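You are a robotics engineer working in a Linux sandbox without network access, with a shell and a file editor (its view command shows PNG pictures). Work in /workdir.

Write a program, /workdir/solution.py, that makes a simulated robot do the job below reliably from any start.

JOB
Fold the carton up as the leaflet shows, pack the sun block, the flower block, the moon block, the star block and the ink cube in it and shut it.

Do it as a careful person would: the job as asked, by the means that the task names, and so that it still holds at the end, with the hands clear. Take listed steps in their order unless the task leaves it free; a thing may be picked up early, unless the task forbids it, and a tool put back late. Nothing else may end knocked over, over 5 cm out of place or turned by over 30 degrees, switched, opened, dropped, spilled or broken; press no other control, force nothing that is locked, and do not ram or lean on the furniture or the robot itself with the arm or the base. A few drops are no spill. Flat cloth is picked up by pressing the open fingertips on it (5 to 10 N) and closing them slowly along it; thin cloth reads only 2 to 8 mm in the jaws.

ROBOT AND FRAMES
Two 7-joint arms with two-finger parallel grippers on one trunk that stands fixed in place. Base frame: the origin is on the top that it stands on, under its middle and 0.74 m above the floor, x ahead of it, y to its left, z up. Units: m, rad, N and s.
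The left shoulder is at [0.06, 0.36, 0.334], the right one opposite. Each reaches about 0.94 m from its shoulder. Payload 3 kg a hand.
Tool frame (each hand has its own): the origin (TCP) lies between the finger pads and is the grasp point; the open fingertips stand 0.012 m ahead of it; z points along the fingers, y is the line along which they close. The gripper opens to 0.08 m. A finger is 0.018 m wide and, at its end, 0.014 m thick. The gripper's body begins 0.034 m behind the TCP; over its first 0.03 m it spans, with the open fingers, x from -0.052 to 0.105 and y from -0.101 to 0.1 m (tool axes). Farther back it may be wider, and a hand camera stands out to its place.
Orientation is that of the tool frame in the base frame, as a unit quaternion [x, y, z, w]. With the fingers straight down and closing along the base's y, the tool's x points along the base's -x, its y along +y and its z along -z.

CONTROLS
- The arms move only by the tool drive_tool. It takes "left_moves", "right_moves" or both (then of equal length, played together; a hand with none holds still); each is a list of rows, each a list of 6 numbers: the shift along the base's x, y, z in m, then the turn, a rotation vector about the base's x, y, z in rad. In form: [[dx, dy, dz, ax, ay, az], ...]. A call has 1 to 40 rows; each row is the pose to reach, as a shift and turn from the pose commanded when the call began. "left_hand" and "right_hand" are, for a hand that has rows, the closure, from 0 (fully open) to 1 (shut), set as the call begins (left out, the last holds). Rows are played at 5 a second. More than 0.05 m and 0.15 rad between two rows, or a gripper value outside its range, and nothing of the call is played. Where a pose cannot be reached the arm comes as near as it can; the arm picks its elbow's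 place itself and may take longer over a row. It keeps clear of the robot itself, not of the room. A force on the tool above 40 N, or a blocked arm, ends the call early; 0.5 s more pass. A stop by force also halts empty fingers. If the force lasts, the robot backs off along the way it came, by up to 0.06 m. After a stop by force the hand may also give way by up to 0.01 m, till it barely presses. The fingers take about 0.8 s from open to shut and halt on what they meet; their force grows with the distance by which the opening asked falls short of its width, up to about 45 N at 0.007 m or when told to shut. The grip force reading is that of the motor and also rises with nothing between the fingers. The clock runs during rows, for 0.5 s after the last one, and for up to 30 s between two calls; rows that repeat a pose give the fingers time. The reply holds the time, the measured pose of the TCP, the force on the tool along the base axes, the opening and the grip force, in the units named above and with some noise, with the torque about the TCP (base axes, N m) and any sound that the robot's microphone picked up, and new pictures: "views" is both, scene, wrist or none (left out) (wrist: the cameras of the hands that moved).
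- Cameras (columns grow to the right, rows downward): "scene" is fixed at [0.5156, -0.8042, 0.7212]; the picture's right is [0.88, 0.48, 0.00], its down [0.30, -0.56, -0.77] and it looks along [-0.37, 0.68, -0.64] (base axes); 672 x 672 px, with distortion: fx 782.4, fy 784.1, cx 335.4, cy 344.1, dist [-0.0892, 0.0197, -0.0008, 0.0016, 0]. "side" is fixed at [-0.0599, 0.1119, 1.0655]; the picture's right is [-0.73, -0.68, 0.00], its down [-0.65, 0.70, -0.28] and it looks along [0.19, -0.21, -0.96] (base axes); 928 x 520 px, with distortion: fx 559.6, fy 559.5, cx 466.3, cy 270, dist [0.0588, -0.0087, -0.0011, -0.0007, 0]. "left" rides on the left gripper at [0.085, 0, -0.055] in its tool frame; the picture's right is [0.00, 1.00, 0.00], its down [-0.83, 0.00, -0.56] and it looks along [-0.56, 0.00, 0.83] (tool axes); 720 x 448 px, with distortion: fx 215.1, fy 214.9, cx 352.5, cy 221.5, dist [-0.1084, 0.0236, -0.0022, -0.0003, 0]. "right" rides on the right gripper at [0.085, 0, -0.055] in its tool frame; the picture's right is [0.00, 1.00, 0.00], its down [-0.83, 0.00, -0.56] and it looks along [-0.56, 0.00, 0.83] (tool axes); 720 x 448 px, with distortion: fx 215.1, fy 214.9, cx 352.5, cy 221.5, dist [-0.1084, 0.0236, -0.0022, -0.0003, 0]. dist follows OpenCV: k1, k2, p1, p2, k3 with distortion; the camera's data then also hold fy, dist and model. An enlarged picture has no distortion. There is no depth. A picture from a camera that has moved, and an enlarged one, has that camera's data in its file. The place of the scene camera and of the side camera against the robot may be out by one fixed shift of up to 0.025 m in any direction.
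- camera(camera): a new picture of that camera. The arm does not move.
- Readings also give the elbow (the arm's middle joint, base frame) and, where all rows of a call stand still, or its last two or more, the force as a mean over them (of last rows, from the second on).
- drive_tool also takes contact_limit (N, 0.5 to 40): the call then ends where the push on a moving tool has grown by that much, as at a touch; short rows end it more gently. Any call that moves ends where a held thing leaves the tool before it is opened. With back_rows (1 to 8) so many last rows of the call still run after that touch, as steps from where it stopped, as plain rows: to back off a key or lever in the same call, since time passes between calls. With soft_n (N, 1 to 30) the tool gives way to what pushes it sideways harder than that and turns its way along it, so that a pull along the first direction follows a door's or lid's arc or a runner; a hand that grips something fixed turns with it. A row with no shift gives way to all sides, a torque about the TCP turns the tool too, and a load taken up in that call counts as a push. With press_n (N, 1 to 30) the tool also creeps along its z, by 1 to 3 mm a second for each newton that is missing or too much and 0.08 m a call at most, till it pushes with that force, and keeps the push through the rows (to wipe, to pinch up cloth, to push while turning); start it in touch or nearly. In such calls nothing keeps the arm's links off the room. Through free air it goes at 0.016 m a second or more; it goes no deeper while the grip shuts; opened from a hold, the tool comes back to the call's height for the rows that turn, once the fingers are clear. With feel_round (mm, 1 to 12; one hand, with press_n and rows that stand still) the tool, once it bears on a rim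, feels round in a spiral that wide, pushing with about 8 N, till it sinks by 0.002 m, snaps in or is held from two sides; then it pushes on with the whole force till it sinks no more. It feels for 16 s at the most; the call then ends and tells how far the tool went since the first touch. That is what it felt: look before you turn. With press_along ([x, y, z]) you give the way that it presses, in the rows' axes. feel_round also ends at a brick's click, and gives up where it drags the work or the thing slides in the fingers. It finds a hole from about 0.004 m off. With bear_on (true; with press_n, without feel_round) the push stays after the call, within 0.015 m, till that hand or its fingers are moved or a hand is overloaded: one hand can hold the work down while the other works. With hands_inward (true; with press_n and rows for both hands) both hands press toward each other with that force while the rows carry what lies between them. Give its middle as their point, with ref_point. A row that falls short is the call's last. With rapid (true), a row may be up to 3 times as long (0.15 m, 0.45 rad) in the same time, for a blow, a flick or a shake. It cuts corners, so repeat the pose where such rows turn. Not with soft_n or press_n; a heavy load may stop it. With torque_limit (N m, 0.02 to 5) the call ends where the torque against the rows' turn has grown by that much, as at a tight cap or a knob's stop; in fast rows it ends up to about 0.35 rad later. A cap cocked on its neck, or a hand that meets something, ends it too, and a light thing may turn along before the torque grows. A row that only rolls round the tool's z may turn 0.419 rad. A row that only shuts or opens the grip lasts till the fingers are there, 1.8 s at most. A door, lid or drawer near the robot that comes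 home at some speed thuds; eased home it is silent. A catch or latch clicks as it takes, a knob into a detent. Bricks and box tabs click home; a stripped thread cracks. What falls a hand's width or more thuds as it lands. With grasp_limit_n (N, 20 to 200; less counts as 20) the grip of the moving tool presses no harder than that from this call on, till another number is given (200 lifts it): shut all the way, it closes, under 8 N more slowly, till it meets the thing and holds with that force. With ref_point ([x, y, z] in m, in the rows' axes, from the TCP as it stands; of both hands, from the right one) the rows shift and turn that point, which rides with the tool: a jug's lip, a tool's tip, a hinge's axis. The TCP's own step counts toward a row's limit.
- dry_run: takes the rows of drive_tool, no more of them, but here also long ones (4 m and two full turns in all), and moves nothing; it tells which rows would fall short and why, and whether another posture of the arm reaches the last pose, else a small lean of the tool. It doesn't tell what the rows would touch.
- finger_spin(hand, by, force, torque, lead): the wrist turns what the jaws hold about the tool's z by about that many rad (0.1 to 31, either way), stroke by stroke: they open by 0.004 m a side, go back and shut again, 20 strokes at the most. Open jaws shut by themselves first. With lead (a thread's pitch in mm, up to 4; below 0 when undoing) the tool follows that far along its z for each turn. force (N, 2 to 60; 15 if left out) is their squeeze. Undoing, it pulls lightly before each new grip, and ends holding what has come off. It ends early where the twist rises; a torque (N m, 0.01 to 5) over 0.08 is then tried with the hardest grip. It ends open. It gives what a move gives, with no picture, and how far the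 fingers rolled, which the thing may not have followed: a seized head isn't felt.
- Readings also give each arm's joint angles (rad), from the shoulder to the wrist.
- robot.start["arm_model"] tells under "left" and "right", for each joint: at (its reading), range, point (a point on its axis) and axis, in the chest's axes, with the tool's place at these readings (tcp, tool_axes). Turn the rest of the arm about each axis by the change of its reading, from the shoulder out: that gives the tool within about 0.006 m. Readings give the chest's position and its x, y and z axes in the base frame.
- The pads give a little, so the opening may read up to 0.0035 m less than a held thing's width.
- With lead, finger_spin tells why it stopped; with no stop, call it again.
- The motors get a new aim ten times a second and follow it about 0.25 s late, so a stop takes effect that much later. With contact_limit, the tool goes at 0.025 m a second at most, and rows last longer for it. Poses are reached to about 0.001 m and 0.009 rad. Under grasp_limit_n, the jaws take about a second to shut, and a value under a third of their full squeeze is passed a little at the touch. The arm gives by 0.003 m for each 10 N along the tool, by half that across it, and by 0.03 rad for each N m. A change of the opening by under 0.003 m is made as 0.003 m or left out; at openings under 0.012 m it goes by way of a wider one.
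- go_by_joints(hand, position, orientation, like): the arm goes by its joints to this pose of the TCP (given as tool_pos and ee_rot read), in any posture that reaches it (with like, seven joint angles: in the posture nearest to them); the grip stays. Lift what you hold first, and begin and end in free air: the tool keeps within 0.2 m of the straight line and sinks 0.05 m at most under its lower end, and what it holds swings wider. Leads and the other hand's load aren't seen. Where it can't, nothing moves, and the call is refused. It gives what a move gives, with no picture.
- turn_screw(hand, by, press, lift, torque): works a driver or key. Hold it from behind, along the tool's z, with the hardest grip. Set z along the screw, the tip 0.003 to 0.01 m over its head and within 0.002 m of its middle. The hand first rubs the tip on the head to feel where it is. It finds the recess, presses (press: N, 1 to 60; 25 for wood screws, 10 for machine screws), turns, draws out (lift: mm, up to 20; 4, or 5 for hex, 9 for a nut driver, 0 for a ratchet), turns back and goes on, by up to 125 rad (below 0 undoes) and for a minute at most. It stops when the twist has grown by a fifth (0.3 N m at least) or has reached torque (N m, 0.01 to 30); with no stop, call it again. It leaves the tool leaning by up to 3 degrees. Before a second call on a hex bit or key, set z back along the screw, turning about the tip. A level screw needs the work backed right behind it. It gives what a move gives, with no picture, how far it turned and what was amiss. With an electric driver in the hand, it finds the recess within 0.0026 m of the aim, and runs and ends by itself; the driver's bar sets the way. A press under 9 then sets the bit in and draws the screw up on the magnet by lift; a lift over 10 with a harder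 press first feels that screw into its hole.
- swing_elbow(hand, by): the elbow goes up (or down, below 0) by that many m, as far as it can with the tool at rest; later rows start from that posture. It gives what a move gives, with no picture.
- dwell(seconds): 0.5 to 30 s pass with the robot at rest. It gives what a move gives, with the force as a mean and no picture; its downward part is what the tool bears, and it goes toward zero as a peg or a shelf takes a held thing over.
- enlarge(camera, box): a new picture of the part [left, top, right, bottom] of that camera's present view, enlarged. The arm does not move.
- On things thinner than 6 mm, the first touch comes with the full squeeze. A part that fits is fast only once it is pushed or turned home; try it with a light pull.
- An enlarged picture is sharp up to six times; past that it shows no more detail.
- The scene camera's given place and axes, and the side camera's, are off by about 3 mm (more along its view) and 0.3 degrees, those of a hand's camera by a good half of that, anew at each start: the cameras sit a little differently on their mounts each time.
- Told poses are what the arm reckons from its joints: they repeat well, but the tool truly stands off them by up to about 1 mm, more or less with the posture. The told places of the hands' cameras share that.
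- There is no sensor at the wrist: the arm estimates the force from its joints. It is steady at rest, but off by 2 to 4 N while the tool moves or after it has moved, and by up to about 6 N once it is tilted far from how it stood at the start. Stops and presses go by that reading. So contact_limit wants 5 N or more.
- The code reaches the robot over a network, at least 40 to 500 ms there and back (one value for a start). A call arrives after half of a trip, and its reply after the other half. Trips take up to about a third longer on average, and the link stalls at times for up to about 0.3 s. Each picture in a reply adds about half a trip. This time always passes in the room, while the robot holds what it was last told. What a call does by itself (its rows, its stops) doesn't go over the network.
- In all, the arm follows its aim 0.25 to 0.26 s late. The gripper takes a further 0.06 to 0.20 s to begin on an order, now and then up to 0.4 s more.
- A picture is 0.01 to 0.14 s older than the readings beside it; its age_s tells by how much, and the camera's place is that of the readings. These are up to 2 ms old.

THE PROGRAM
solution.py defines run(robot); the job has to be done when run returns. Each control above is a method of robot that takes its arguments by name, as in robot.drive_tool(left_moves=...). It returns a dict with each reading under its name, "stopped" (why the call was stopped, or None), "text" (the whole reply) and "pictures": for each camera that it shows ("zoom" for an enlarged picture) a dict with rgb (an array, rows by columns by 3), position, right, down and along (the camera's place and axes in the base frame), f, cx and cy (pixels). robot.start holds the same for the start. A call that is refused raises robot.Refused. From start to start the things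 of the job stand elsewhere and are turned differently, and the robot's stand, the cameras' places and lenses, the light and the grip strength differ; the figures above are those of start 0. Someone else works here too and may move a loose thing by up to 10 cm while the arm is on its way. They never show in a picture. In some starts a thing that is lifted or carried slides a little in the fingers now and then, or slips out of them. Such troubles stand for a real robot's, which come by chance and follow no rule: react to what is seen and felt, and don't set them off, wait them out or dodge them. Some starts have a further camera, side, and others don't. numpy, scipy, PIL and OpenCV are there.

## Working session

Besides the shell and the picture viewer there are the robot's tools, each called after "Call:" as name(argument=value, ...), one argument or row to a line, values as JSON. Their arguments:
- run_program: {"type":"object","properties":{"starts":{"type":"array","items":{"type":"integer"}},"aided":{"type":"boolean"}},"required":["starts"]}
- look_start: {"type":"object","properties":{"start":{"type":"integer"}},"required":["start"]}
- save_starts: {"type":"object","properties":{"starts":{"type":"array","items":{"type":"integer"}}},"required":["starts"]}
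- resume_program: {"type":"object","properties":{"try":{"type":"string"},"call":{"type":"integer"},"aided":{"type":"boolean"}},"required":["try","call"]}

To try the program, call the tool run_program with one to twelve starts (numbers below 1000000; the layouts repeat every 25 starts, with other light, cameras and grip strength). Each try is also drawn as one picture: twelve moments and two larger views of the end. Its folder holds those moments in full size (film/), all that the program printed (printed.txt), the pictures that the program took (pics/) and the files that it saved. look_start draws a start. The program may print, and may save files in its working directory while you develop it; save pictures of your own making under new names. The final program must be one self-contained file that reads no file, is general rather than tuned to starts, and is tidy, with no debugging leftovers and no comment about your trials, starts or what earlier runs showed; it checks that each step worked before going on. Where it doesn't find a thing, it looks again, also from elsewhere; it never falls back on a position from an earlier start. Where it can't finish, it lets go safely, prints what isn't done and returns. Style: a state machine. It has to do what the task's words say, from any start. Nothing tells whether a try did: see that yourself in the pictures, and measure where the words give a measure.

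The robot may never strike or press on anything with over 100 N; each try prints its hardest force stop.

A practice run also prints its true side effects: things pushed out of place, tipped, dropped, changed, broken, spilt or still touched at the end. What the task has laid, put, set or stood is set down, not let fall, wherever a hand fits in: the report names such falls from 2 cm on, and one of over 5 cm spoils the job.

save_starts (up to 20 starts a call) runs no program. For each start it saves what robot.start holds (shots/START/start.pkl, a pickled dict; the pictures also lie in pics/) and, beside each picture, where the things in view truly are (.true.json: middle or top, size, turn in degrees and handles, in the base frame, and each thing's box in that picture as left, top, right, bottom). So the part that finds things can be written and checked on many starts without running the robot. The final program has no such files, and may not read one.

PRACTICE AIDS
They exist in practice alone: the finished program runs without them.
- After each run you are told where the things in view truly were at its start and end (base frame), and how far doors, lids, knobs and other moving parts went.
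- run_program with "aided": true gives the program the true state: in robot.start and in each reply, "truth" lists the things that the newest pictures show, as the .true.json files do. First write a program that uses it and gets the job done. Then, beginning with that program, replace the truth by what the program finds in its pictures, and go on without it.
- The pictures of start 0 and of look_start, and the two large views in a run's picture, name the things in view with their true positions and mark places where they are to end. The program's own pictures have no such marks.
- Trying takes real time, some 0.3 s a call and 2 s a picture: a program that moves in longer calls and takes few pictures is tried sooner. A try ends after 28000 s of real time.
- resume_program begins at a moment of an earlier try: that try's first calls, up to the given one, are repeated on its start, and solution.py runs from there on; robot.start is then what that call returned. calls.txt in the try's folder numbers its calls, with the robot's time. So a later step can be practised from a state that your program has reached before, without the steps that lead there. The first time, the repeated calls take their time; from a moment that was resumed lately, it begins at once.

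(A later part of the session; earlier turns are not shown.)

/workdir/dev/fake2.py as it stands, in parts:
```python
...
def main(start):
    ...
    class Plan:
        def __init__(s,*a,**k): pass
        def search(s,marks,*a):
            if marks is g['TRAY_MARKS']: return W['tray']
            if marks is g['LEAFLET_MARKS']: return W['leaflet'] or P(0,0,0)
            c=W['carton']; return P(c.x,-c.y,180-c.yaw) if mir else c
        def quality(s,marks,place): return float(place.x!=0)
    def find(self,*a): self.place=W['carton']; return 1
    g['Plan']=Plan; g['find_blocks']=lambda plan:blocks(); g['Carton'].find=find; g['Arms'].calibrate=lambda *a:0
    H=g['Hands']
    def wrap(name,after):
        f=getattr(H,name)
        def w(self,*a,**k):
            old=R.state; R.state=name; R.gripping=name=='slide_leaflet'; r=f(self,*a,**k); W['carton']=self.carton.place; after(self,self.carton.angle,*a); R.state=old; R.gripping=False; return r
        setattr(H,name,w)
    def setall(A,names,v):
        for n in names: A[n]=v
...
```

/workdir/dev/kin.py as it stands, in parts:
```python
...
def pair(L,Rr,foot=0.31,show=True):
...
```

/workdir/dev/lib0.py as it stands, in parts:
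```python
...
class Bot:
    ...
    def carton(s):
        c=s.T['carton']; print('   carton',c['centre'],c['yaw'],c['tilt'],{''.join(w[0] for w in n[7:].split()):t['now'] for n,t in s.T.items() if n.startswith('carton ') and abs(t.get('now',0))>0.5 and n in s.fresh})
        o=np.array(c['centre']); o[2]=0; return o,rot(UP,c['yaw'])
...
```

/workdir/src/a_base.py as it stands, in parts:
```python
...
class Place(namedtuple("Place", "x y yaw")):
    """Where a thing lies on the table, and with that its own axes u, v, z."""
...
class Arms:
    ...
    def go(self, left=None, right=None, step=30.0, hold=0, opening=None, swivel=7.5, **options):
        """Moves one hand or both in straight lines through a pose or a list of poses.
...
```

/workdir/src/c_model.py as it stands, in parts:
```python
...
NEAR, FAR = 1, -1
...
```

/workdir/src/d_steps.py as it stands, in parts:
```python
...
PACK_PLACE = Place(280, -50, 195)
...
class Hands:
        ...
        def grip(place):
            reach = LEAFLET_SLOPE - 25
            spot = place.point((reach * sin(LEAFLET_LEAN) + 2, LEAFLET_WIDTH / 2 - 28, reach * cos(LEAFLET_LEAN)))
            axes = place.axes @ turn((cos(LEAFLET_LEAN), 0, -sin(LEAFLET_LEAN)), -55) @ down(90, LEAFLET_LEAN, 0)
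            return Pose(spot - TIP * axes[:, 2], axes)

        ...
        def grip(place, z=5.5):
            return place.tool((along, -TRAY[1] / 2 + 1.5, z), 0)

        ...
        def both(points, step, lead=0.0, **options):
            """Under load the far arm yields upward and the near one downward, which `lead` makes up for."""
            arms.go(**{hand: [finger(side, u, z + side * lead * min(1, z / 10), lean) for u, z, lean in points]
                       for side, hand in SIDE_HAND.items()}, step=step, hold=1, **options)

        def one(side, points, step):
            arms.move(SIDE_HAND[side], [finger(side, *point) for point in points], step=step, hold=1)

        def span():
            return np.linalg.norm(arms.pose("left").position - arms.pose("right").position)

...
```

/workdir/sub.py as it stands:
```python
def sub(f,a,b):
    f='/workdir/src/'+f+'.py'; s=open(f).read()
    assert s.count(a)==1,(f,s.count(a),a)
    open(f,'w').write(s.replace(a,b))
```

Call:
run_program(
  starts=[251,274,276,299,301,324],
  aided=true,
)

```text
start 251: the program ran to its end; ended at 211 s after 101 calls; force stops 0; side effects: order tray was pushed out of place; gift box left dust is still touched; gift box right side is still touched; gift box left side is still touched; picture: runs/088_start251/film.png
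truly, at the start (base frame, m): carton middle [0.144, 0.151, 0.002], turned -4.0 degrees; sun block middle [0.251, -0.142, 0.014], turned 88.0 degrees; carton inside top [0.144, 0.153, 0.003], turned -4.0 degrees; flower block middle [0.19, -0.14, 0.014], turned 88.0 degrees; moon block middle [0.068, -0.134, 0.014], turned 88.0 degrees; star block middle [0.007, -0.132, 0.014], turned 88.0 degrees; ink cube middle [0.129, -0.137, 0.014], turned 88.0 degrees; desk fan vanes middle [0.65, -0.733, 0.325], turned to 0.0 degrees (shut 0.0, open 180.0); desk fan speed dial middle [0.65, -0.705, 0.107], turned to 0.0 degrees (shut 0.0, open 120.0); desk fan middle [0.65, -0.775, 0.26], turned 180.0 degrees; carton right front ear middle [0.243, 0.047, 0.002], turned to -0.0 degrees (shut 90.0, open 0.0); carton right side middle [0.25, 0.144, 0.002], turned to -0.0 degrees (shut 90.0, open 0.0); carton right back ear middle [0.256, 0.24, 0.002], turned to 0.0 degrees (shut 90.0, open 0.0)
truly, at the end (base frame, m): carton middle [0.269, 0.123, 0.077], turned -2.0 degrees; sun block middle [0.314, -0.212, 0.014], turned 90.0 degrees; carton inside top [0.269, 0.125, 0.079], turned -2.0 degrees; flower block middle [0.253, -0.211, 0.014], turned 90.0 degrees; moon block middle [0.131, -0.211, 0.014], turned 90.0 degrees; star block middle [0.07, -0.211, 0.014], turned 90.0 degrees; ink cube middle [0.192, -0.211, 0.014], turned 90.0 degrees; carton right side middle [0.35, 0.122, 0.087], turned to 97.9 degrees (shut 90.0, open 0.0); carton left side middle [0.176, 0.129, 0.113], turned to 48.7 degrees (shut 90.0, open 0.0); carton right back ear middle [0.353, 0.217, 0.077], turned to -1.3 degrees (shut 90.0, open 0.0); carton left back ear middle [0.179, 0.224, 0.102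], turned to 0.1 degrees (shut 90.0, open 0.0); carton right front ear middle [0.349, 0.026, 0.098], turned to -1.3 degrees (shut 90.0, open 0.0); carton left front ear middle [0.174, 0.032, 0.124], turned to 0.0 degrees (shut 90.0, open 0.0); carton back wall middle [0.271, 0.219, 0.067], turned to -0.2 degrees (shut 90.0, open 0.0); carton front wall middle [0.267, 0.027, 0.088], turned to 0.1 degrees (shut 90.0, open 0.0); carton wall top middle [0.266, 0.0, 0.091], turned to 0.3 degrees (shut 90.0, open 0.0)
truly, parts that move: desk fan vanes turns from 0 (shut) to 180 (open) degrees: 0 at the start, 0 to 0 on the way, 0 at the end; desk fan speed dial turns from 0 (shut) to 120 (open) degrees: 0 at the start, 0 to 0 on the way, 0 at the end; carton right front ear turns from 90 (shut) to 0 (open) degrees: -0 at the start, -6.5 to -0 on the way, -1.3 at the end; carton right side turns from 90 (shut) to 0 (open) degrees: -0 at the start, -0 to 139.1 on the way, 97.9 at the end; carton right back ear turns from 90 (shut) to 0 (open) degrees: 0 at the start, -6.7 to 0 on the way, -1.3 at the end; carton inner wall turns from 90 (shut) to 0 (open) degrees: 0 at the start, 0 to 0 on the way, 0 at the end; carton wall top turns from 90 (shut) to 0 (open) degrees: -0 at the start, -0 to 0.3 on the way, 0.3 at the end; carton front wall turns from 90 (shut) to 0 (open) degrees: -0 at the start, -0 to 0.1 on the way, 0.1 at the end

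start 274: the program ran to its end; ended at 180 s after 78 calls; force stops 0; side effects: order tray was pushed out of place; picture: runs/088_start274/film.png
truly, at the start (base frame, m): carton middle [0.169, 0.13, 0.002], turned 15.0 degrees; sun block middle [0.24, -0.138, 0.014], turned 96.0 degrees; carton inside top [0.169, 0.132, 0.003], turned 15.0 degrees; flower block middle [0.179, -0.144, 0.014], turned 96.0 degrees; moon block middle [0.058, -0.155, 0.014], turned 96.0 degrees; star block middle [-0.003, -0.161, 0.014], turned 96.0 degrees; ink cube middle [0.119, -0.15, 0.014], turned 96.0 degrees; desk fan vanes middle [0.65, -0.733, 0.325], turned to 0.0 degrees (shut 0.0, open 180.0); desk fan speed dial middle [0.65, -0.705, 0.107], turned to 0.0 degrees (shut 0.0, open 120.0); desk fan middle [0.65, -0.775, 0.26], turned 180.0 degrees; carton right front ear middle [0.297, 0.064, 0.002], turned to -0.0 degrees (shut 90.0, open 0.0); carton right side middle [0.272, 0.158, 0.002], turned to 0.0 degrees (shut 90.0, open 0.0)
truly, at the end (base frame, m): carton middle [0.253, 0.119, 0.002], turned 0.0 degrees; sun block middle [0.312, -0.211, 0.014], turned 90.0 degrees; carton inside top [0.253, 0.121, 0.003], turned 0.0 degrees; flower block middle [0.25, -0.211, 0.014], turned 90.0 degrees; moon block middle [0.129, -0.212, 0.014], turned 90.0 degrees; star block middle [0.068, -0.212, 0.014], turned 90.0 degrees; ink cube middle [0.189, -0.212, 0.014], turned 90.0 degrees; carton right side middle [0.338, 0.119, 0.026], turned to 80.8 degrees (shut 90.0, open 0.0); carton left side middle [0.167, 0.12, 0.026], turned to 80.0 degrees (shut 90.0, open 0.0); carton right back ear middle [0.339, 0.215, 0.026], turned to -1.2 degrees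 (shut 90.0, open 0.0); carton left back ear middle [0.167, 0.215, 0.026], turned to -0.9 degrees (shut 90.0, open 0.0); carton right front ear middle [0.339, 0.022, 0.026], turned to -1.2 degrees (shut 90.0, open 0.0); carton left front ear middle [0.166, 0.022, 0.026], turned to -0.9 degrees (shut 90.0, open 0.0); carton back wall middle [0.253, 0.216, 0.002], turned to -0.0 degrees (shut 90.0, open 0.0); carton front wall middle [0.253, 0.023, 0.002], turned to 0.0 degrees (shut 90.0, open 0.0); carton right lid wing middle [0.349, 0.309, 0.002], turned to 0.0 degrees (shut 90.0, open 0.0)
truly, parts that move: desk fan vanes turns from 0 (shut) to 180 (open) degrees: 0 at the start, 0 to 0 on the way, 0 at the end; desk fan speed dial turns from 0 (shut) to 120 (open) degrees: 0 at the start, 0 to 0 on the way, 0 at the end; carton right front ear turns from 90 (shut) to 0 (open) degrees: -0 at the start, -2.2 to -0 on the way, -1.2 at the end; carton right side turns from 90 (shut) to 0 (open) degrees: 0 at the start, 0 to 136.2 on the way, 80.8 at the end; carton inner wall turns from 90 (shut) to 0 (open) degrees: 0 at the start, 0 to 0 on the way, 0 at the end; carton wall top turns from 90 (shut) to 0 (open) degrees: -0 at the start, -0 to 0.4 on the way, 0.3 at the end; carton front wall turns from 90 (shut) to 0 (open) degrees: -0 at the start, -0 to -0 on the way, 0 at the end; carton left front ear turns from 90 (shut) to 0 (open) degrees: -0 at the start, -0.9 to -0 on the way, -0.9 at the end

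start 276: the program ran to its end; ended at 172 s after 91 calls; force stops 0; side effects: order tray was pushed out of place; picture: runs/088_start276/film.png
truly, at the start (base frame, m): carton middle [0.144, 0.151, 0.002], turned -4.0 degrees; sun block middle [0.251, -0.142, 0.014], turned 88.0 degrees; carton inside top [0.144, 0.153, 0.003], turned -4.0 degrees; flower block middle [0.19, -0.14, 0.014], turned 88.0 degrees; moon block middle [0.068, -0.134, 0.014], turned 88.0 degrees; star block middle [0.007, -0.132, 0.014], turned 88.0 degrees; ink cube middle [0.129, -0.137, 0.014], turned 88.0 degrees; desk fan vanes middle [0.65, -0.733, 0.325], turned to 0.0 degrees (shut 0.0, open 180.0); carton right front ear middle [0.243, 0.047, 0.002], turned to -0.0 degrees (shut 90.0, open 0.0); carton right side middle [0.25, 0.144, 0.002], turned to -0.0 degrees (shut 90.0, open 0.0); desk fan speed dial middle [0.65, -0.705, 0.107], turned to 0.0 degrees (shut 0.0, open 120.0); desk fan middle [0.65, -0.775, 0.26], turned 180.0 degrees; carton right back ear middle [0.256, 0.24, 0.002], turned to 0.0 degrees (shut 90.0, open 0.0); carton wall top middle [0.136, 0.028, 0.002], turned to -0.0 degrees (shut 90.0, open 0.0); carton inner wall middle [0.134, 0.0, 0.002], turned to 0.0 degrees (shut 90.0, open 0.0); carton front wall middle [0.138, 0.055, 0.002], turned to -0.0 degrees (shut 90.0, open 0.0)
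truly, at the end (base frame, m): carton middle [0.252, 0.12, 0.002], turned 0.0 degrees; sun block middle [0.315, -0.211, 0.014], turned 90.0 degrees; carton inside top [0.252, 0.121, 0.003], turned 0.0 degrees; flower block middle [0.254, -0.211, 0.014], turned 90.0 degrees; moon block middle [0.132, -0.211, 0.014], turned 90.0 degrees; star block middle [0.071, -0.211, 0.014], turned 90.0 degrees; ink cube middle [0.193, -0.212, 0.014], turned 90.0 degrees; carton right side middle [0.338, 0.12, 0.026], turned to 81.3 degrees (shut 90.0, open 0.0); carton left side middle [0.167, 0.12, 0.026], turned to 80.2 degrees (shut 90.0, open 0.0); carton right back ear middle [0.338, 0.215, 0.026], turned to -1.1 degrees (shut 90.0, open 0.0); carton left back ear middle [0.166, 0.215, 0.026], turned to -1.4 degrees (shut 90.0, open 0.0); carton right front ear middle [0.338, 0.022, 0.026], turned to -1.1 degrees (shut 90.0, open 0.0); carton left front ear middle [0.166, 0.022, 0.026], turned to -1.4 degrees (shut 90.0, open 0.0); carton back wall middle [0.253, 0.216, 0.002], turned to -0.0 degrees (shut 90.0, open 0.0); carton front wall middle [0.252, 0.023, 0.002], turned to 0.0 degrees (shut 90.0, open 0.0); carton right lid wing middle [0.348, 0.31, 0.002], turned to 0.0 degrees (shut 90.0, open 0.0)
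truly, parts that move: desk fan vanes turns from 0 (shut) to 180 (open) degrees: 0 at the start, 0 to 0 on the way, 0 at the end; carton right front ear turns from 90 (shut) to 0 (open) degrees: -0 at the start, -3.6 to -0 on the way, -1.1 at the end; carton right side turns from 90 (shut) to 0 (open) degrees: -0 at the start, -0 to 137.2 on the way, 81.3 at the end; desk fan speed dial turns from 0 (shut) to 120 (open) degrees: 0 at the start, 0 to 0 on the way, 0 at the end; carton right back ear turns from 90 (shut) to 0 (open) degrees: 0 at the start, -3.8 to 0.1 on the way, -1.1 at the end; carton wall top turns from 90 (shut) to 0 (open) degrees: -0 at the start, -0 to 0.4 on the way, 0.4 at the end; carton inner wall turns from 90 (shut) to 0 (open) degrees: 0 at the start, 0 to 0 on the way, 0 at the end; carton front wall turns from 90 (shut) to 0 (open) degrees: -0 at the start, -0 to -0 on the way, 0 at the end

start 299: the program ran to its end; ended at 162 s after 79 calls; force stops 0; side effects: order tray was pushed out of place; picture: runs/088_start299/film.png
truly, at the start (base frame, m): carton middle [0.169, 0.13, 0.002], turned 15.0 degrees; sun block middle [0.24, -0.138, 0.014], turned 96.0 degrees; carton inside top [0.169, 0.132, 0.003], turned 15.0 degrees; flower block middle [0.179, -0.144, 0.014], turned 96.0 degrees; moon block middle [0.058, -0.155, 0.014], turned 96.0 degrees; star block middle [-0.003, -0.161, 0.014], turned 96.0 degrees; ink cube middle [0.119, -0.15, 0.014], turned 96.0 degrees
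truly, at the end (base frame, m): carton middle [0.254, 0.121, 0.002], turned 0.0 degrees; sun block middle [0.315, -0.212, 0.014], turned 90.0 degrees; carton inside top [0.254, 0.122, 0.003], turned 0.0 degrees; flower block middle [0.254, -0.212, 0.014], turned 90.0 degrees; moon block middle [0.132, -0.212, 0.014], turned 90.0 degrees; star block middle [0.071, -0.213, 0.014], turned 90.0 degrees; ink cube middle [0.193, -0.212, 0.014], turned 90.0 degrees; carton right side middle [0.339, 0.121, 0.026], turned to 80.4 degrees (shut 90.0, open 0.0); carton left side middle [0.168, 0.12, 0.026], turned to 79.9 degrees (shut 90.0, open 0.0); carton right back ear middle [0.34, 0.216, 0.026], turned to -1.3 degrees (shut 90.0, open 0.0); carton left back ear middle [0.167, 0.216, 0.026], turned to -0.8 degrees (shut 90.0, open 0.0); carton right front ear middle [0.34, 0.023, 0.026], turned to -1.3 degrees (shut 90.0, open 0.0); carton left front ear middle [0.168, 0.023, 0.026], turned to -0.8 degrees (shut 90.0, open 0.0); carton back wall middle [0.253, 0.217, 0.002], turned to -0.0 degrees (shut 90.0, open 0.0); carton front wall middle [0.254, 0.024, 0.002], turned to 0.0 degrees (shut 90.0, open 0.0); carton right lid wing middle [0.349, 0.311, 0.002], turned to 0.0 degrees (shut 90.0, open 0.0)
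truly, parts that move: desk fan vanes turns from 0 (shut) to 180 (open) degrees: 0 at the start, 0 to 0 on the way, 0 at the end; carton right front ear turns from 90 (shut) to 0 (open) degrees: -0 at the start, -1.8 to -0 on the way, -1.3 at the end; carton inner wall turns from 90 (shut) to 0 (open) degrees: 0 at the start, 0 to 0 on the way, -0 at the end; carton wall top turns from 90 (shut) to 0 (open) degrees: -0 at the start, -0 to 0.4 on the way, 0.3 at the end; carton front wall turns from 90 (shut) to 0 (open) degrees: -0 at the start, -0 to 0.2 on the way, 0 at the end; carton left front ear turns from 90 (shut) to 0 (open) degrees: -0 at the start, -0.8 to -0 on the way, -0.8 at the end; carton right side turns from 90 (shut) to 0 (open) degrees: 0 at the start, 0 to 135.8 on the way, 80.4 at the end; carton right lid wing turns from 90 (shut) to 0 (open) degrees: 0 at the start, 0 to 0 on the way, 0 at the end

start 301: the program ran to its end; ended at 176 s after 93 calls; force stops 0; side effects: order tray was pushed out of place; picture: runs/088_start301/film.png
truly, at the start (base frame, m): carton middle [0.144, 0.151, 0.002], turned -4.0 degrees; sun block middle [0.251, -0.142, 0.014], turned 88.0 degrees; carton inside top [0.144, 0.153, 0.003], turned -4.0 degrees; flower block middle [0.19, -0.14, 0.014], turned 88.0 degrees; moon block middle [0.068, -0.134, 0.014], turned 88.0 degrees; ink cube middle [0.129, -0.137, 0.014], turned 88.0 degrees; desk fan vanes middle [0.65, -0.733, 0.325], turned to 0.0 degrees (shut 0.0, open 180.0); desk fan speed dial middle [0.65, -0.705, 0.107], turned to 0.0 degrees (shut 0.0, open 120.0)
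truly, at the end (base frame, m): carton middle [0.27, 0.118, 0.005], turned 0.0 degrees; sun block middle [0.315, -0.212, 0.014], turned 90.0 degrees; carton inside top [0.27, 0.12, 0.007], turned 0.0 degrees; flower block middle [0.254, -0.212, 0.014], turned 90.0 degrees; moon block middle [0.132, -0.212, 0.014], turned 90.0 degrees; star block middle [0.071, -0.212, 0.014], turned 90.0 degrees; ink cube middle [0.193, -0.213, 0.014], turned 90.0 degrees; carton left side middle [0.172, 0.118, 0.033], turned to 41.7 degrees (shut 90.0, open 0.0); carton right side middle [0.355, 0.118, 0.02], turned to 85.0 degrees (shut 90.0, open 0.0); carton left back ear middle [0.172, 0.214, 0.033], turned to 0.3 degrees (shut 90.0, open 0.0); carton right back ear middle [0.356, 0.214, 0.02], turned to -1.3 degrees (shut 90.0, open 0.0); carton left front ear middle [0.172, 0.021, 0.033], turned to -0.2 degrees (shut 90.0, open 0.0); carton right front ear middle [0.356, 0.021, 0.02], turned to -1.2 degrees (shut 90.0, open 0.0); carton back wall middle [0.27, 0.214, 0.005], turned to -0.5 degrees (shut 90.0, open 0.0); carton front wall middle [0.269, 0.022, 0.005], turned to 0.3 degrees (shut 90.0, open 0.0); carton left lid wing middle [0.175, 0.308, 0.016], turned to -0.4 degrees (shut 90.0, open 0.0)
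truly, parts that move: desk fan vanes turns from 0 (shut) to 180 (open) degrees: 0 at the start, 0 to 0 on the way, 0 at the end; desk fan speed dial turns from 0 (shut) to 120 (open) degrees: 0 at the start, 0 to 0 on the way, 0 at the end; carton right front ear turns from 90 (shut) to 0 (open) degrees: -0 at the start, -6.7 to -0 on the way, -1.2 at the end; carton inner wall turns from 90 (shut) to 0 (open) degrees: 0 at the start, 0 to 0 on the way, -0 at the end; carton wall top turns from 90 (shut) to 0 (open) degrees: -0 at the start, -0 to 0.4 on the way, 0.4 at the end; carton front wall turns from 90 (shut) to 0 (open) degrees: -0 at the start, -0 to 0.3 on the way, 0.3 at the end; carton right side turns from 90 (shut) to 0 (open) degrees: -0 at the start, -0 to 139.2 on the way, 85 at the end; carton right lid wing turns from 90 (shut) to 0 (open) degrees: 0 at the start, 0 to 0 on the way, 0 at the end

start 324: the program ran to its end; ended at 158 s after 75 calls; force stops 0; side effects: order tray was pushed out of place; picture: runs/088_start324/film.png
truly, at the start (base frame, m): carton middle [0.169, 0.13, 0.002], turned 15.0 degrees; sun block middle [0.24, -0.138, 0.014], turned 96.0 degrees; carton inside top [0.169, 0.132, 0.003], turned 15.0 degrees; flower block middle [0.179, -0.144, 0.014], turned 96.0 degrees; moon block middle [0.058, -0.155, 0.014], turned 96.0 degrees; star block middle [-0.003, -0.161, 0.014], turned 96.0 degrees; ink cube middle [0.119, -0.15, 0.014], turned 96.0 degrees; desk fan vanes middle [0.65, -0.733, 0.325], turned to 0.0 degrees (shut 0.0, open 180.0); carton right front ear middle [0.297, 0.064, 0.002], turned to -0.0 degrees (shut 90.0, open 0.0); carton right side middle [0.272, 0.158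, 0.002], turned to 0.0 degrees (shut 90.0, open 0.0); desk fan speed dial middle [0.65, -0.705, 0.107], turned to 0.0 degrees (shut 0.0, open 120.0)
truly, at the end (base frame, m): carton middle [0.253, 0.119, 0.002], turned 0.0 degrees; sun block middle [0.314, -0.212, 0.014], turned 90.0 degrees; carton inside top [0.253, 0.121, 0.003], turned 0.0 degrees; flower block middle [0.253, -0.212, 0.014], turned 90.0 degrees; moon block middle [0.131, -0.212, 0.014], turned 90.0 degrees; star block middle [0.07, -0.212, 0.014], turned 90.0 degrees; ink cube middle [0.192, -0.212, 0.014], turned 90.0 degrees; carton right side middle [0.339, 0.119, 0.026], turned to 80.1 degrees (shut 90.0, open 0.0); carton left side middle [0.167, 0.12, 0.026], turned to 80.2 degrees (shut 90.0, open 0.0); carton right back ear middle [0.339, 0.215, 0.026], turned to -1.1 degrees (shut 90.0, open 0.0); carton left back ear middle [0.167, 0.215, 0.026], turned to -1.4 degrees (shut 90.0, open 0.0); carton right front ear middle [0.339, 0.022, 0.026], turned to -1.1 degrees (shut 90.0, open 0.0); carton left front ear middle [0.166, 0.022, 0.026], turned to -1.4 degrees (shut 90.0, open 0.0); carton back wall middle [0.253, 0.216, 0.002], turned to -0.0 degrees (shut 90.0, open 0.0); carton front wall middle [0.253, 0.023, 0.002], turned to -0.0 degrees (shut 90.0, open 0.0); carton right lid wing middle [0.349, 0.309, 0.002], turned to 0.0 degrees (shut 90.0, open 0.0)
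truly, parts that move: desk fan vanes turns from 0 (shut) to 180 (open) degrees: 0 at the start, 0 to 0 on the way, 0 at the end; carton right front ear turns from 90 (shut) to 0 (open) degrees: -0 at the start, -1.1 to -0 on the way, -1.1 at the end; carton right side turns from 90 (shut) to 0 (open) degrees: 0 at the start, 0 to 135.2 on the way, 80.1 at the end; desk fan speed dial turns from 0 (shut) to 120 (open) degrees: 0 at the start, 0 to 0 on the way, 0 at the end; carton inner wall turns from 90 (shut) to 0 (open) degrees: 0 at the start, 0 to 0 on the way, -0 at the end; carton wall top turns from 90 (shut) to 0 (open) degrees: -0 at the start, -0 to 0.4 on the way, 0.3 at the end; carton front wall turns from 90 (shut) to 0 (open) degrees: -0 at the start, -0 to 0.1 on the way, -0 at the end; carton left front ear turns from 90 (shut) to 0 (open) degrees: -0 at the start, -1.4 to -0 on the way, -1.4 at the end
```

```bash
cd /workdir; for r in runs/088_*; do echo $r $(grep ^table $r/log.txt); sed -n '/^table/,$p' $r/log.txt | grep -v 'camer$' | paste -sd' ' | sed 's/ #/\n#/g' | grep peek | sed 's/ op=48//g; s/drive//' | cut -c1-130; done
```

```text
runs/088_start251 table 300.0 15.75 1.75 5.3 1.25
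#78  l=387,140,28 F=15,0,-0 r=116,140,29 F=-17,-3,1   peek [ 251. -121.  180.] 2 fs=18 ns=20
#81  l=395,140,12 F=-1,0,0 r=109,140,13 F=-2,-1,-1   peek [ 251. -121.  180.] 2 fs=7 ns=8
#83  l=380,140,39 F=9,1,4 r=125,140,40 F=-11,-3,4   peek [ 251. -120.  180.] 2 fs=40 ns=43
#86  l=390,140,17 F=-1,0,-1 r=114,140,18 F=-1,-2,2   peek [ 251. -121.  180.] 2 fs=20 ns=21
#89  l=319,140,36 F=4,2,3   peek [ 248. -121.  180.] 2 fs=135 ns=22
#92  l=357,140,50 F=-3,1,-1   peek [ 250. -121.  180.] 2 fs=80 ns=22
#96  r=183,141,37 F=-11,-1,3   peek [ 275. -122.  180.] 8 fs=138 ns=65
#99  r=147,140,51 F=-2,-0,0   peek [ 260. -123.  181.] 23 fs=110 ns=40
runs/088_start274 table 305.0 15.5 2.5 5 1.75
#55  l=387,140,27 F=21,0,2 r=116,140,31 F=-22,-1,5   peek [ 251. -119.  180.] 2 fs=18 ns=21
#58  l=395,140,12 F=1,-0,1 r=109,140,13 F=-4,-1,0   peek [ 251. -120.  180.] 2 fs=7 ns=9
#60  l=380,140,38 F=13,1,2 r=125,140,41 F=-11,-2,4   peek [ 250. -119.  180.] 2 fs=39 ns=46
#63  l=390,140,17 F=1,-1,-1 r=114,140,17 F=-3,-1,1   peek [ 251. -119.  180.] 2 fs=19 ns=24
#66  l=318,139,37 F=3,0,5   peek [ 248. -120.  180.] 2 fs=136 ns=25
#69  l=357,140,50 F=1,-0,1   peek [ 250. -120.  180.] 2 fs=81 ns=24
#73  r=186,140,37 F=-5,-0,4   peek [ 255. -120.  180.] 2 fs=83 ns=135
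#76  r=147,140,51 F=-3,-1,1   peek [ 253. -119.  180.] 2 fs=81 ns=80
runs/088_start276 table 299.0 15.5 2.5 5 1.75
#68  l=388,140,26 F=18,-0,-1 r=115,140,31 F=-20,0,3   peek [ 251. -120.  180.] 2 fs=18 ns=21
#71  l=395,140,11 F=-0,-2,0 r=109,140,14 F=-2,1,1   peek [ 252. -120.  180.] 2 fs=6 ns=8
#73  l=380,139,38 F=13,-0,4 r=125,140,42 F=-14,-1,5   peek [ 251. -119.  180.] 2 fs=41 ns=45
#76  l=390,140,16 F=0,0,-1 r=114,140,18 F=-2,0,1   peek [ 252. -120.  180.] 2 fs=20 ns=22
#79  l=318,140,36 F=4,1,7   peek [ 249. -120.  180.] 2 fs=136 ns=23
#82  l=357,140,50 F=1,-0,1   peek [ 251. -120.  180.] 2 fs=81 ns=23
#86  r=186,141,38 F=-5,1,3   peek [ 255. -120.  180.] 2 fs=84 ns=135
#89  r=147,140,52 F=-2,1,1   peek [ 253. -120.  180.] 2 fs=81 ns=80
runs/088_start299 table 301.0 14.25 1.75 4 1
#56  l=388,140,26 F=18,2,1 r=116,140,28 F=-19,-1,0   peek [ 252. -120.  180.] 2 fs=16 ns=18
#59  l=395,140,12 F=-0,0,1 r=109,140,14 F=-2,0,2   peek [ 252. -120.  180.] 2 fs=5 ns=6
#61  l=380,140,39 F=14,2,8 r=124,140,41 F=-15,-3,7   peek [ 251. -120.  180.] 2 fs=39 ns=42
#64  l=390,140,16 F=1,-0,1 r=114,140,18 F=0,-1,0   peek [ 252. -120.  180.] 2 fs=19 ns=20
#67  l=318,140,37 F=1,0,6   peek [ 249. -121.  180.] 2 fs=135 ns=21
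#70  l=357,140,50 F=1,-1,1   peek [ 251. -121.  180.] 2 fs=80 ns=21
#74  r=187,140,38 F=-4,-3,4   peek [ 255. -121.  180.] 2 fs=82 ns=135
#77  r=147,140,52 F=-2,-1,0   peek [ 254. -120.  180.] 2 fs=81 ns=80
runs/088_start301 table 299.0 14.25 1.75 4 1
#70  l=388,140,26 F=16,-0,0 r=115,139,29 F=-16,-2,1   peek [ 251. -120.  180.] 2 fs=17 ns=19
#73  l=395,140,12 F=0,-0,-0 r=109,140,13 F=0,-1,2   peek [ 252. -120.  180.] 2 fs=5 ns=7
#75  l=380,140,39 F=13,-1,5 r=124,140,41 F=-12,-4,5   peek [ 251. -120.  180.] 2 fs=39 ns=42
#78  l=390,140,16 F=-1,0,-0 r=114,140,18 F=1,-3,0   peek [ 252. -120.  180.] 2 fs=19 ns=21
#81  l=318,140,37 F=2,-1,4   peek [ 249. -120.  180.] 2 fs=135 ns=21
#84  l=357,140,50 F=1,0,-1   peek [ 251. -120.  180.] 2 fs=80 ns=21
#88  r=182,141,37 F=-12,-2,4   peek [ 275. -120.  180.] 8 fs=138 ns=65
#91  r=147,140,52 F=2,-2,1   peek [ 265. -121.  181.] 17 fs=122 ns=38
runs/088_start324 table 299.0 15.75 1.75 5.3 1.25
#52  l=387,140,28 F=16,2,-1 r=116,140,30 F=-19,-3,1   peek [ 251. -120.  180.] 2 fs=19 ns=20
#55  l=395,140,12 F=-1,-0,-0 r=109,140,14 F=-0,-2,0   peek [ 252. -120.  180.] 2 fs=7 ns=8
#57  l=380,140,39 F=11,-0,3 r=125,140,41 F=-13,-3,2   peek [ 252. -120.  180.] 2 fs=40 ns=43
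#60  l=389,140,17 F=0,0,-2 r=114,140,18 F=-1,-1,-0   peek [ 252. -120.  180.] 2 fs=20 ns=22
#63  l=319,140,36 F=4,2,-3   peek [ 249. -120.  180.] 2 fs=135 ns=22
#66  l=357,139,51 F=-1,0,-3   peek [ 251. -120.  180.] 2 fs=80 ns=22
#70  r=186,140,38 F=-5,-2,3   peek [ 255. -120.  180.] 2 fs=84 ns=135
#73  r=147,140,52 F=2,-2,-1   peek [ 253. -119.  180.] 2 fs=80 ns=80
```

```bash
cd /workdir; python3 - <<'E'
from sub import sub
sub('d_steps','''both([(edge - 2, _H, -3)], 3, _B)''','''both([(edge - 2, 15.5, -3)], 3, lead=1.5)''')
sub('d_steps','''both([(edge - bite, _H, -3)], 2, _B)
            if flat - span() > _S:''','''both([(edge - bite, 15.5, -3)], 2, lead=1.5)
            if flat - span() > 5:''')
sub('d_steps','''(45, 5, 2))], 3, _B2)''','''(45, 5, 2))], 3, lead=1)''')
sub('d_steps','''        for side in (FAR, NEAR):
            one(side''','''        # Beyond the table's edge the far finger reaches below the crease, so that the blank cannot tip.
        overhangs = self.carton.place.x + pair.hinge > self.table_end + 10
        foot = (pair.hinge, -4) if overhangs else (pair.hinge + 3, 8)
        for side in (FAR, NEAR):
            one(side''')
sub('d_steps','''(pair.hinge + 14, 8, 18), (pair.hinge + 3, 8, 18)], 7)''','''(pair.hinge + 14, foot[1], 18), (*foot, 18)], 7)''')
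sub('d_steps','''PACK_PLACE = Place(280, -50, 195)
''','''PACK_PLACE = Place(280, -50, 195)
PACK_PLACE_AT_EDGE = Place(262, -25, 198)
''')
sub('d_steps','''        arms.go(right=grip(PACK_PLACE), step=10, swivel=3, hold=1)
        self.carton.place, self.carton.angle["back wall"] = PACK_PLACE, 28
''','''        self.carton.place = PACK_PLACE if PACK_PLACE.x + 60 < self.table_end else PACK_PLACE_AT_EDGE
        self.carton.angle["back wall"] = 28
        arms.go(right=grip(self.carton.place), step=10, swivel=3, hold=1)
''')
E
sed -i "s/g\['Plan'\]=Plan;/g['table_end']=lambda p:300 if mir else np.inf; g['Plan']=Plan;/" dev/fake2.py; LIM=12 ./fk 101 | cut -c1-200
```

```text
64 fold_ears joints l=[298,168,140] q=[0.2,-0.4,0.6,3.0,0.5,0.5,-1.2] | l lim 10J4@15/16
65 fold_ears  l=[298,168,21] q=[0.5,0.3,-0.1,2.9,-0.9,-0.0,-0.2] | l lim 9J4@0/6
76 fold_ears  r=[144,-56,35] q=[1.8,0.2,-0.4,2.8,-0.1,0.3,1.2] | r mast 12@2/3
108 fold_ears  l=[226,42,35] q=[0.4,0.4,0.4,2.6,-1.7,0.0,-0.3] | l flip 2@24/32
110 fold_ears  l=[237,107,78] q=[0.1,0.0,0.6,2.9,-1.4,0.2,0.8] | l flip 2@5/17
121 raise_front  l=[366,62,44] q=[0.8,0.3,0.0,2.5,1.7,0.3,-2.4] | l flip 7@4/5
122 raise_front  l=[360,62,44] q=[0.8,0.3,0.0,2.5,1.8,0.3,-2.5] | l flip 6@0/6
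123 raise_front  l=[344,165,58] q=[0.7,0.2,-0.1,2.8,1.7,0.4,-2.6] | l flip 6@2/15
125 raise_front  r=[317,-83,16] q=[1.3,0.4,-0.4,2.6,1.8,0.3,-2.3] | r flip 5@4/7
126 raise_front  r=[317,-66,16] q=[1.3,0.4,-0.3,2.6,1.8,0.3,-2.3] | r flip 5@0/7
127 raise_front  l=[344,165,41] q=[0.7,0.2,-0.1,2.7,1.8,0.4,-2.7] r=[317,-62,32] q=[1.4,0.4,-0.3,2.6,1.7,0.2,-2.2] | l flip 5@6/8; r flip 6@0/8
128 raise_front  r=[317,32,106] q=[1.7,0.3,-0.7,2.5,0.5,0.4,-0.9] | r flip 9@0/40
132 raise_front  l=[344,165,43] q=[0.7,0.2,-0.1,2.7,1.8,0.4,-2.7] r=[317,-55,110] q=[1.6,0.1,-0.6,2.8,0.6,0.2,-1.2] | l flip 6@0/2
135 roll_front  r=[252,37,67] q=[1.3,0.3,-0.1,2.5,2.3,0.3,-1.0] | r flip -9@14/15
136 roll_front  r=[252,61,39] q=[1.3,0.4,-0.0,2.5,1.1,0.1,0.2] | r flip -10@4/19
137 roll_front  l=[344,165,45] q=[0.7,0.2,-0.1,2.7,1.8,0.4,-2.7] | l flip 6@0/4
138 roll_front  l=[387,208,103] q=[0.6,-0.0,-0.1,2.8,0.9,0.3,-1.9] | l flip 9@0/4
345 shut  r=[232,-98,92] q=[0.3,-0.1,1.0,3.0,0.9,0.1,-0.9] | r lim 8J4@4/9
351   r=[232,-98,140] q=[0.3,-0.4,0.9,3.0,1.0,0.4,-0.9] | r lim 9J4@1/2
352  joints r=[287,25,260] q=[1.0,-0.1,-0.1,2.4,0.3,1.1,0.8] | r lim 9J4@0/16
end 101 374 calls 678 s
```

```bash
cd /workdir; ./mk
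```

```text
ok None
```

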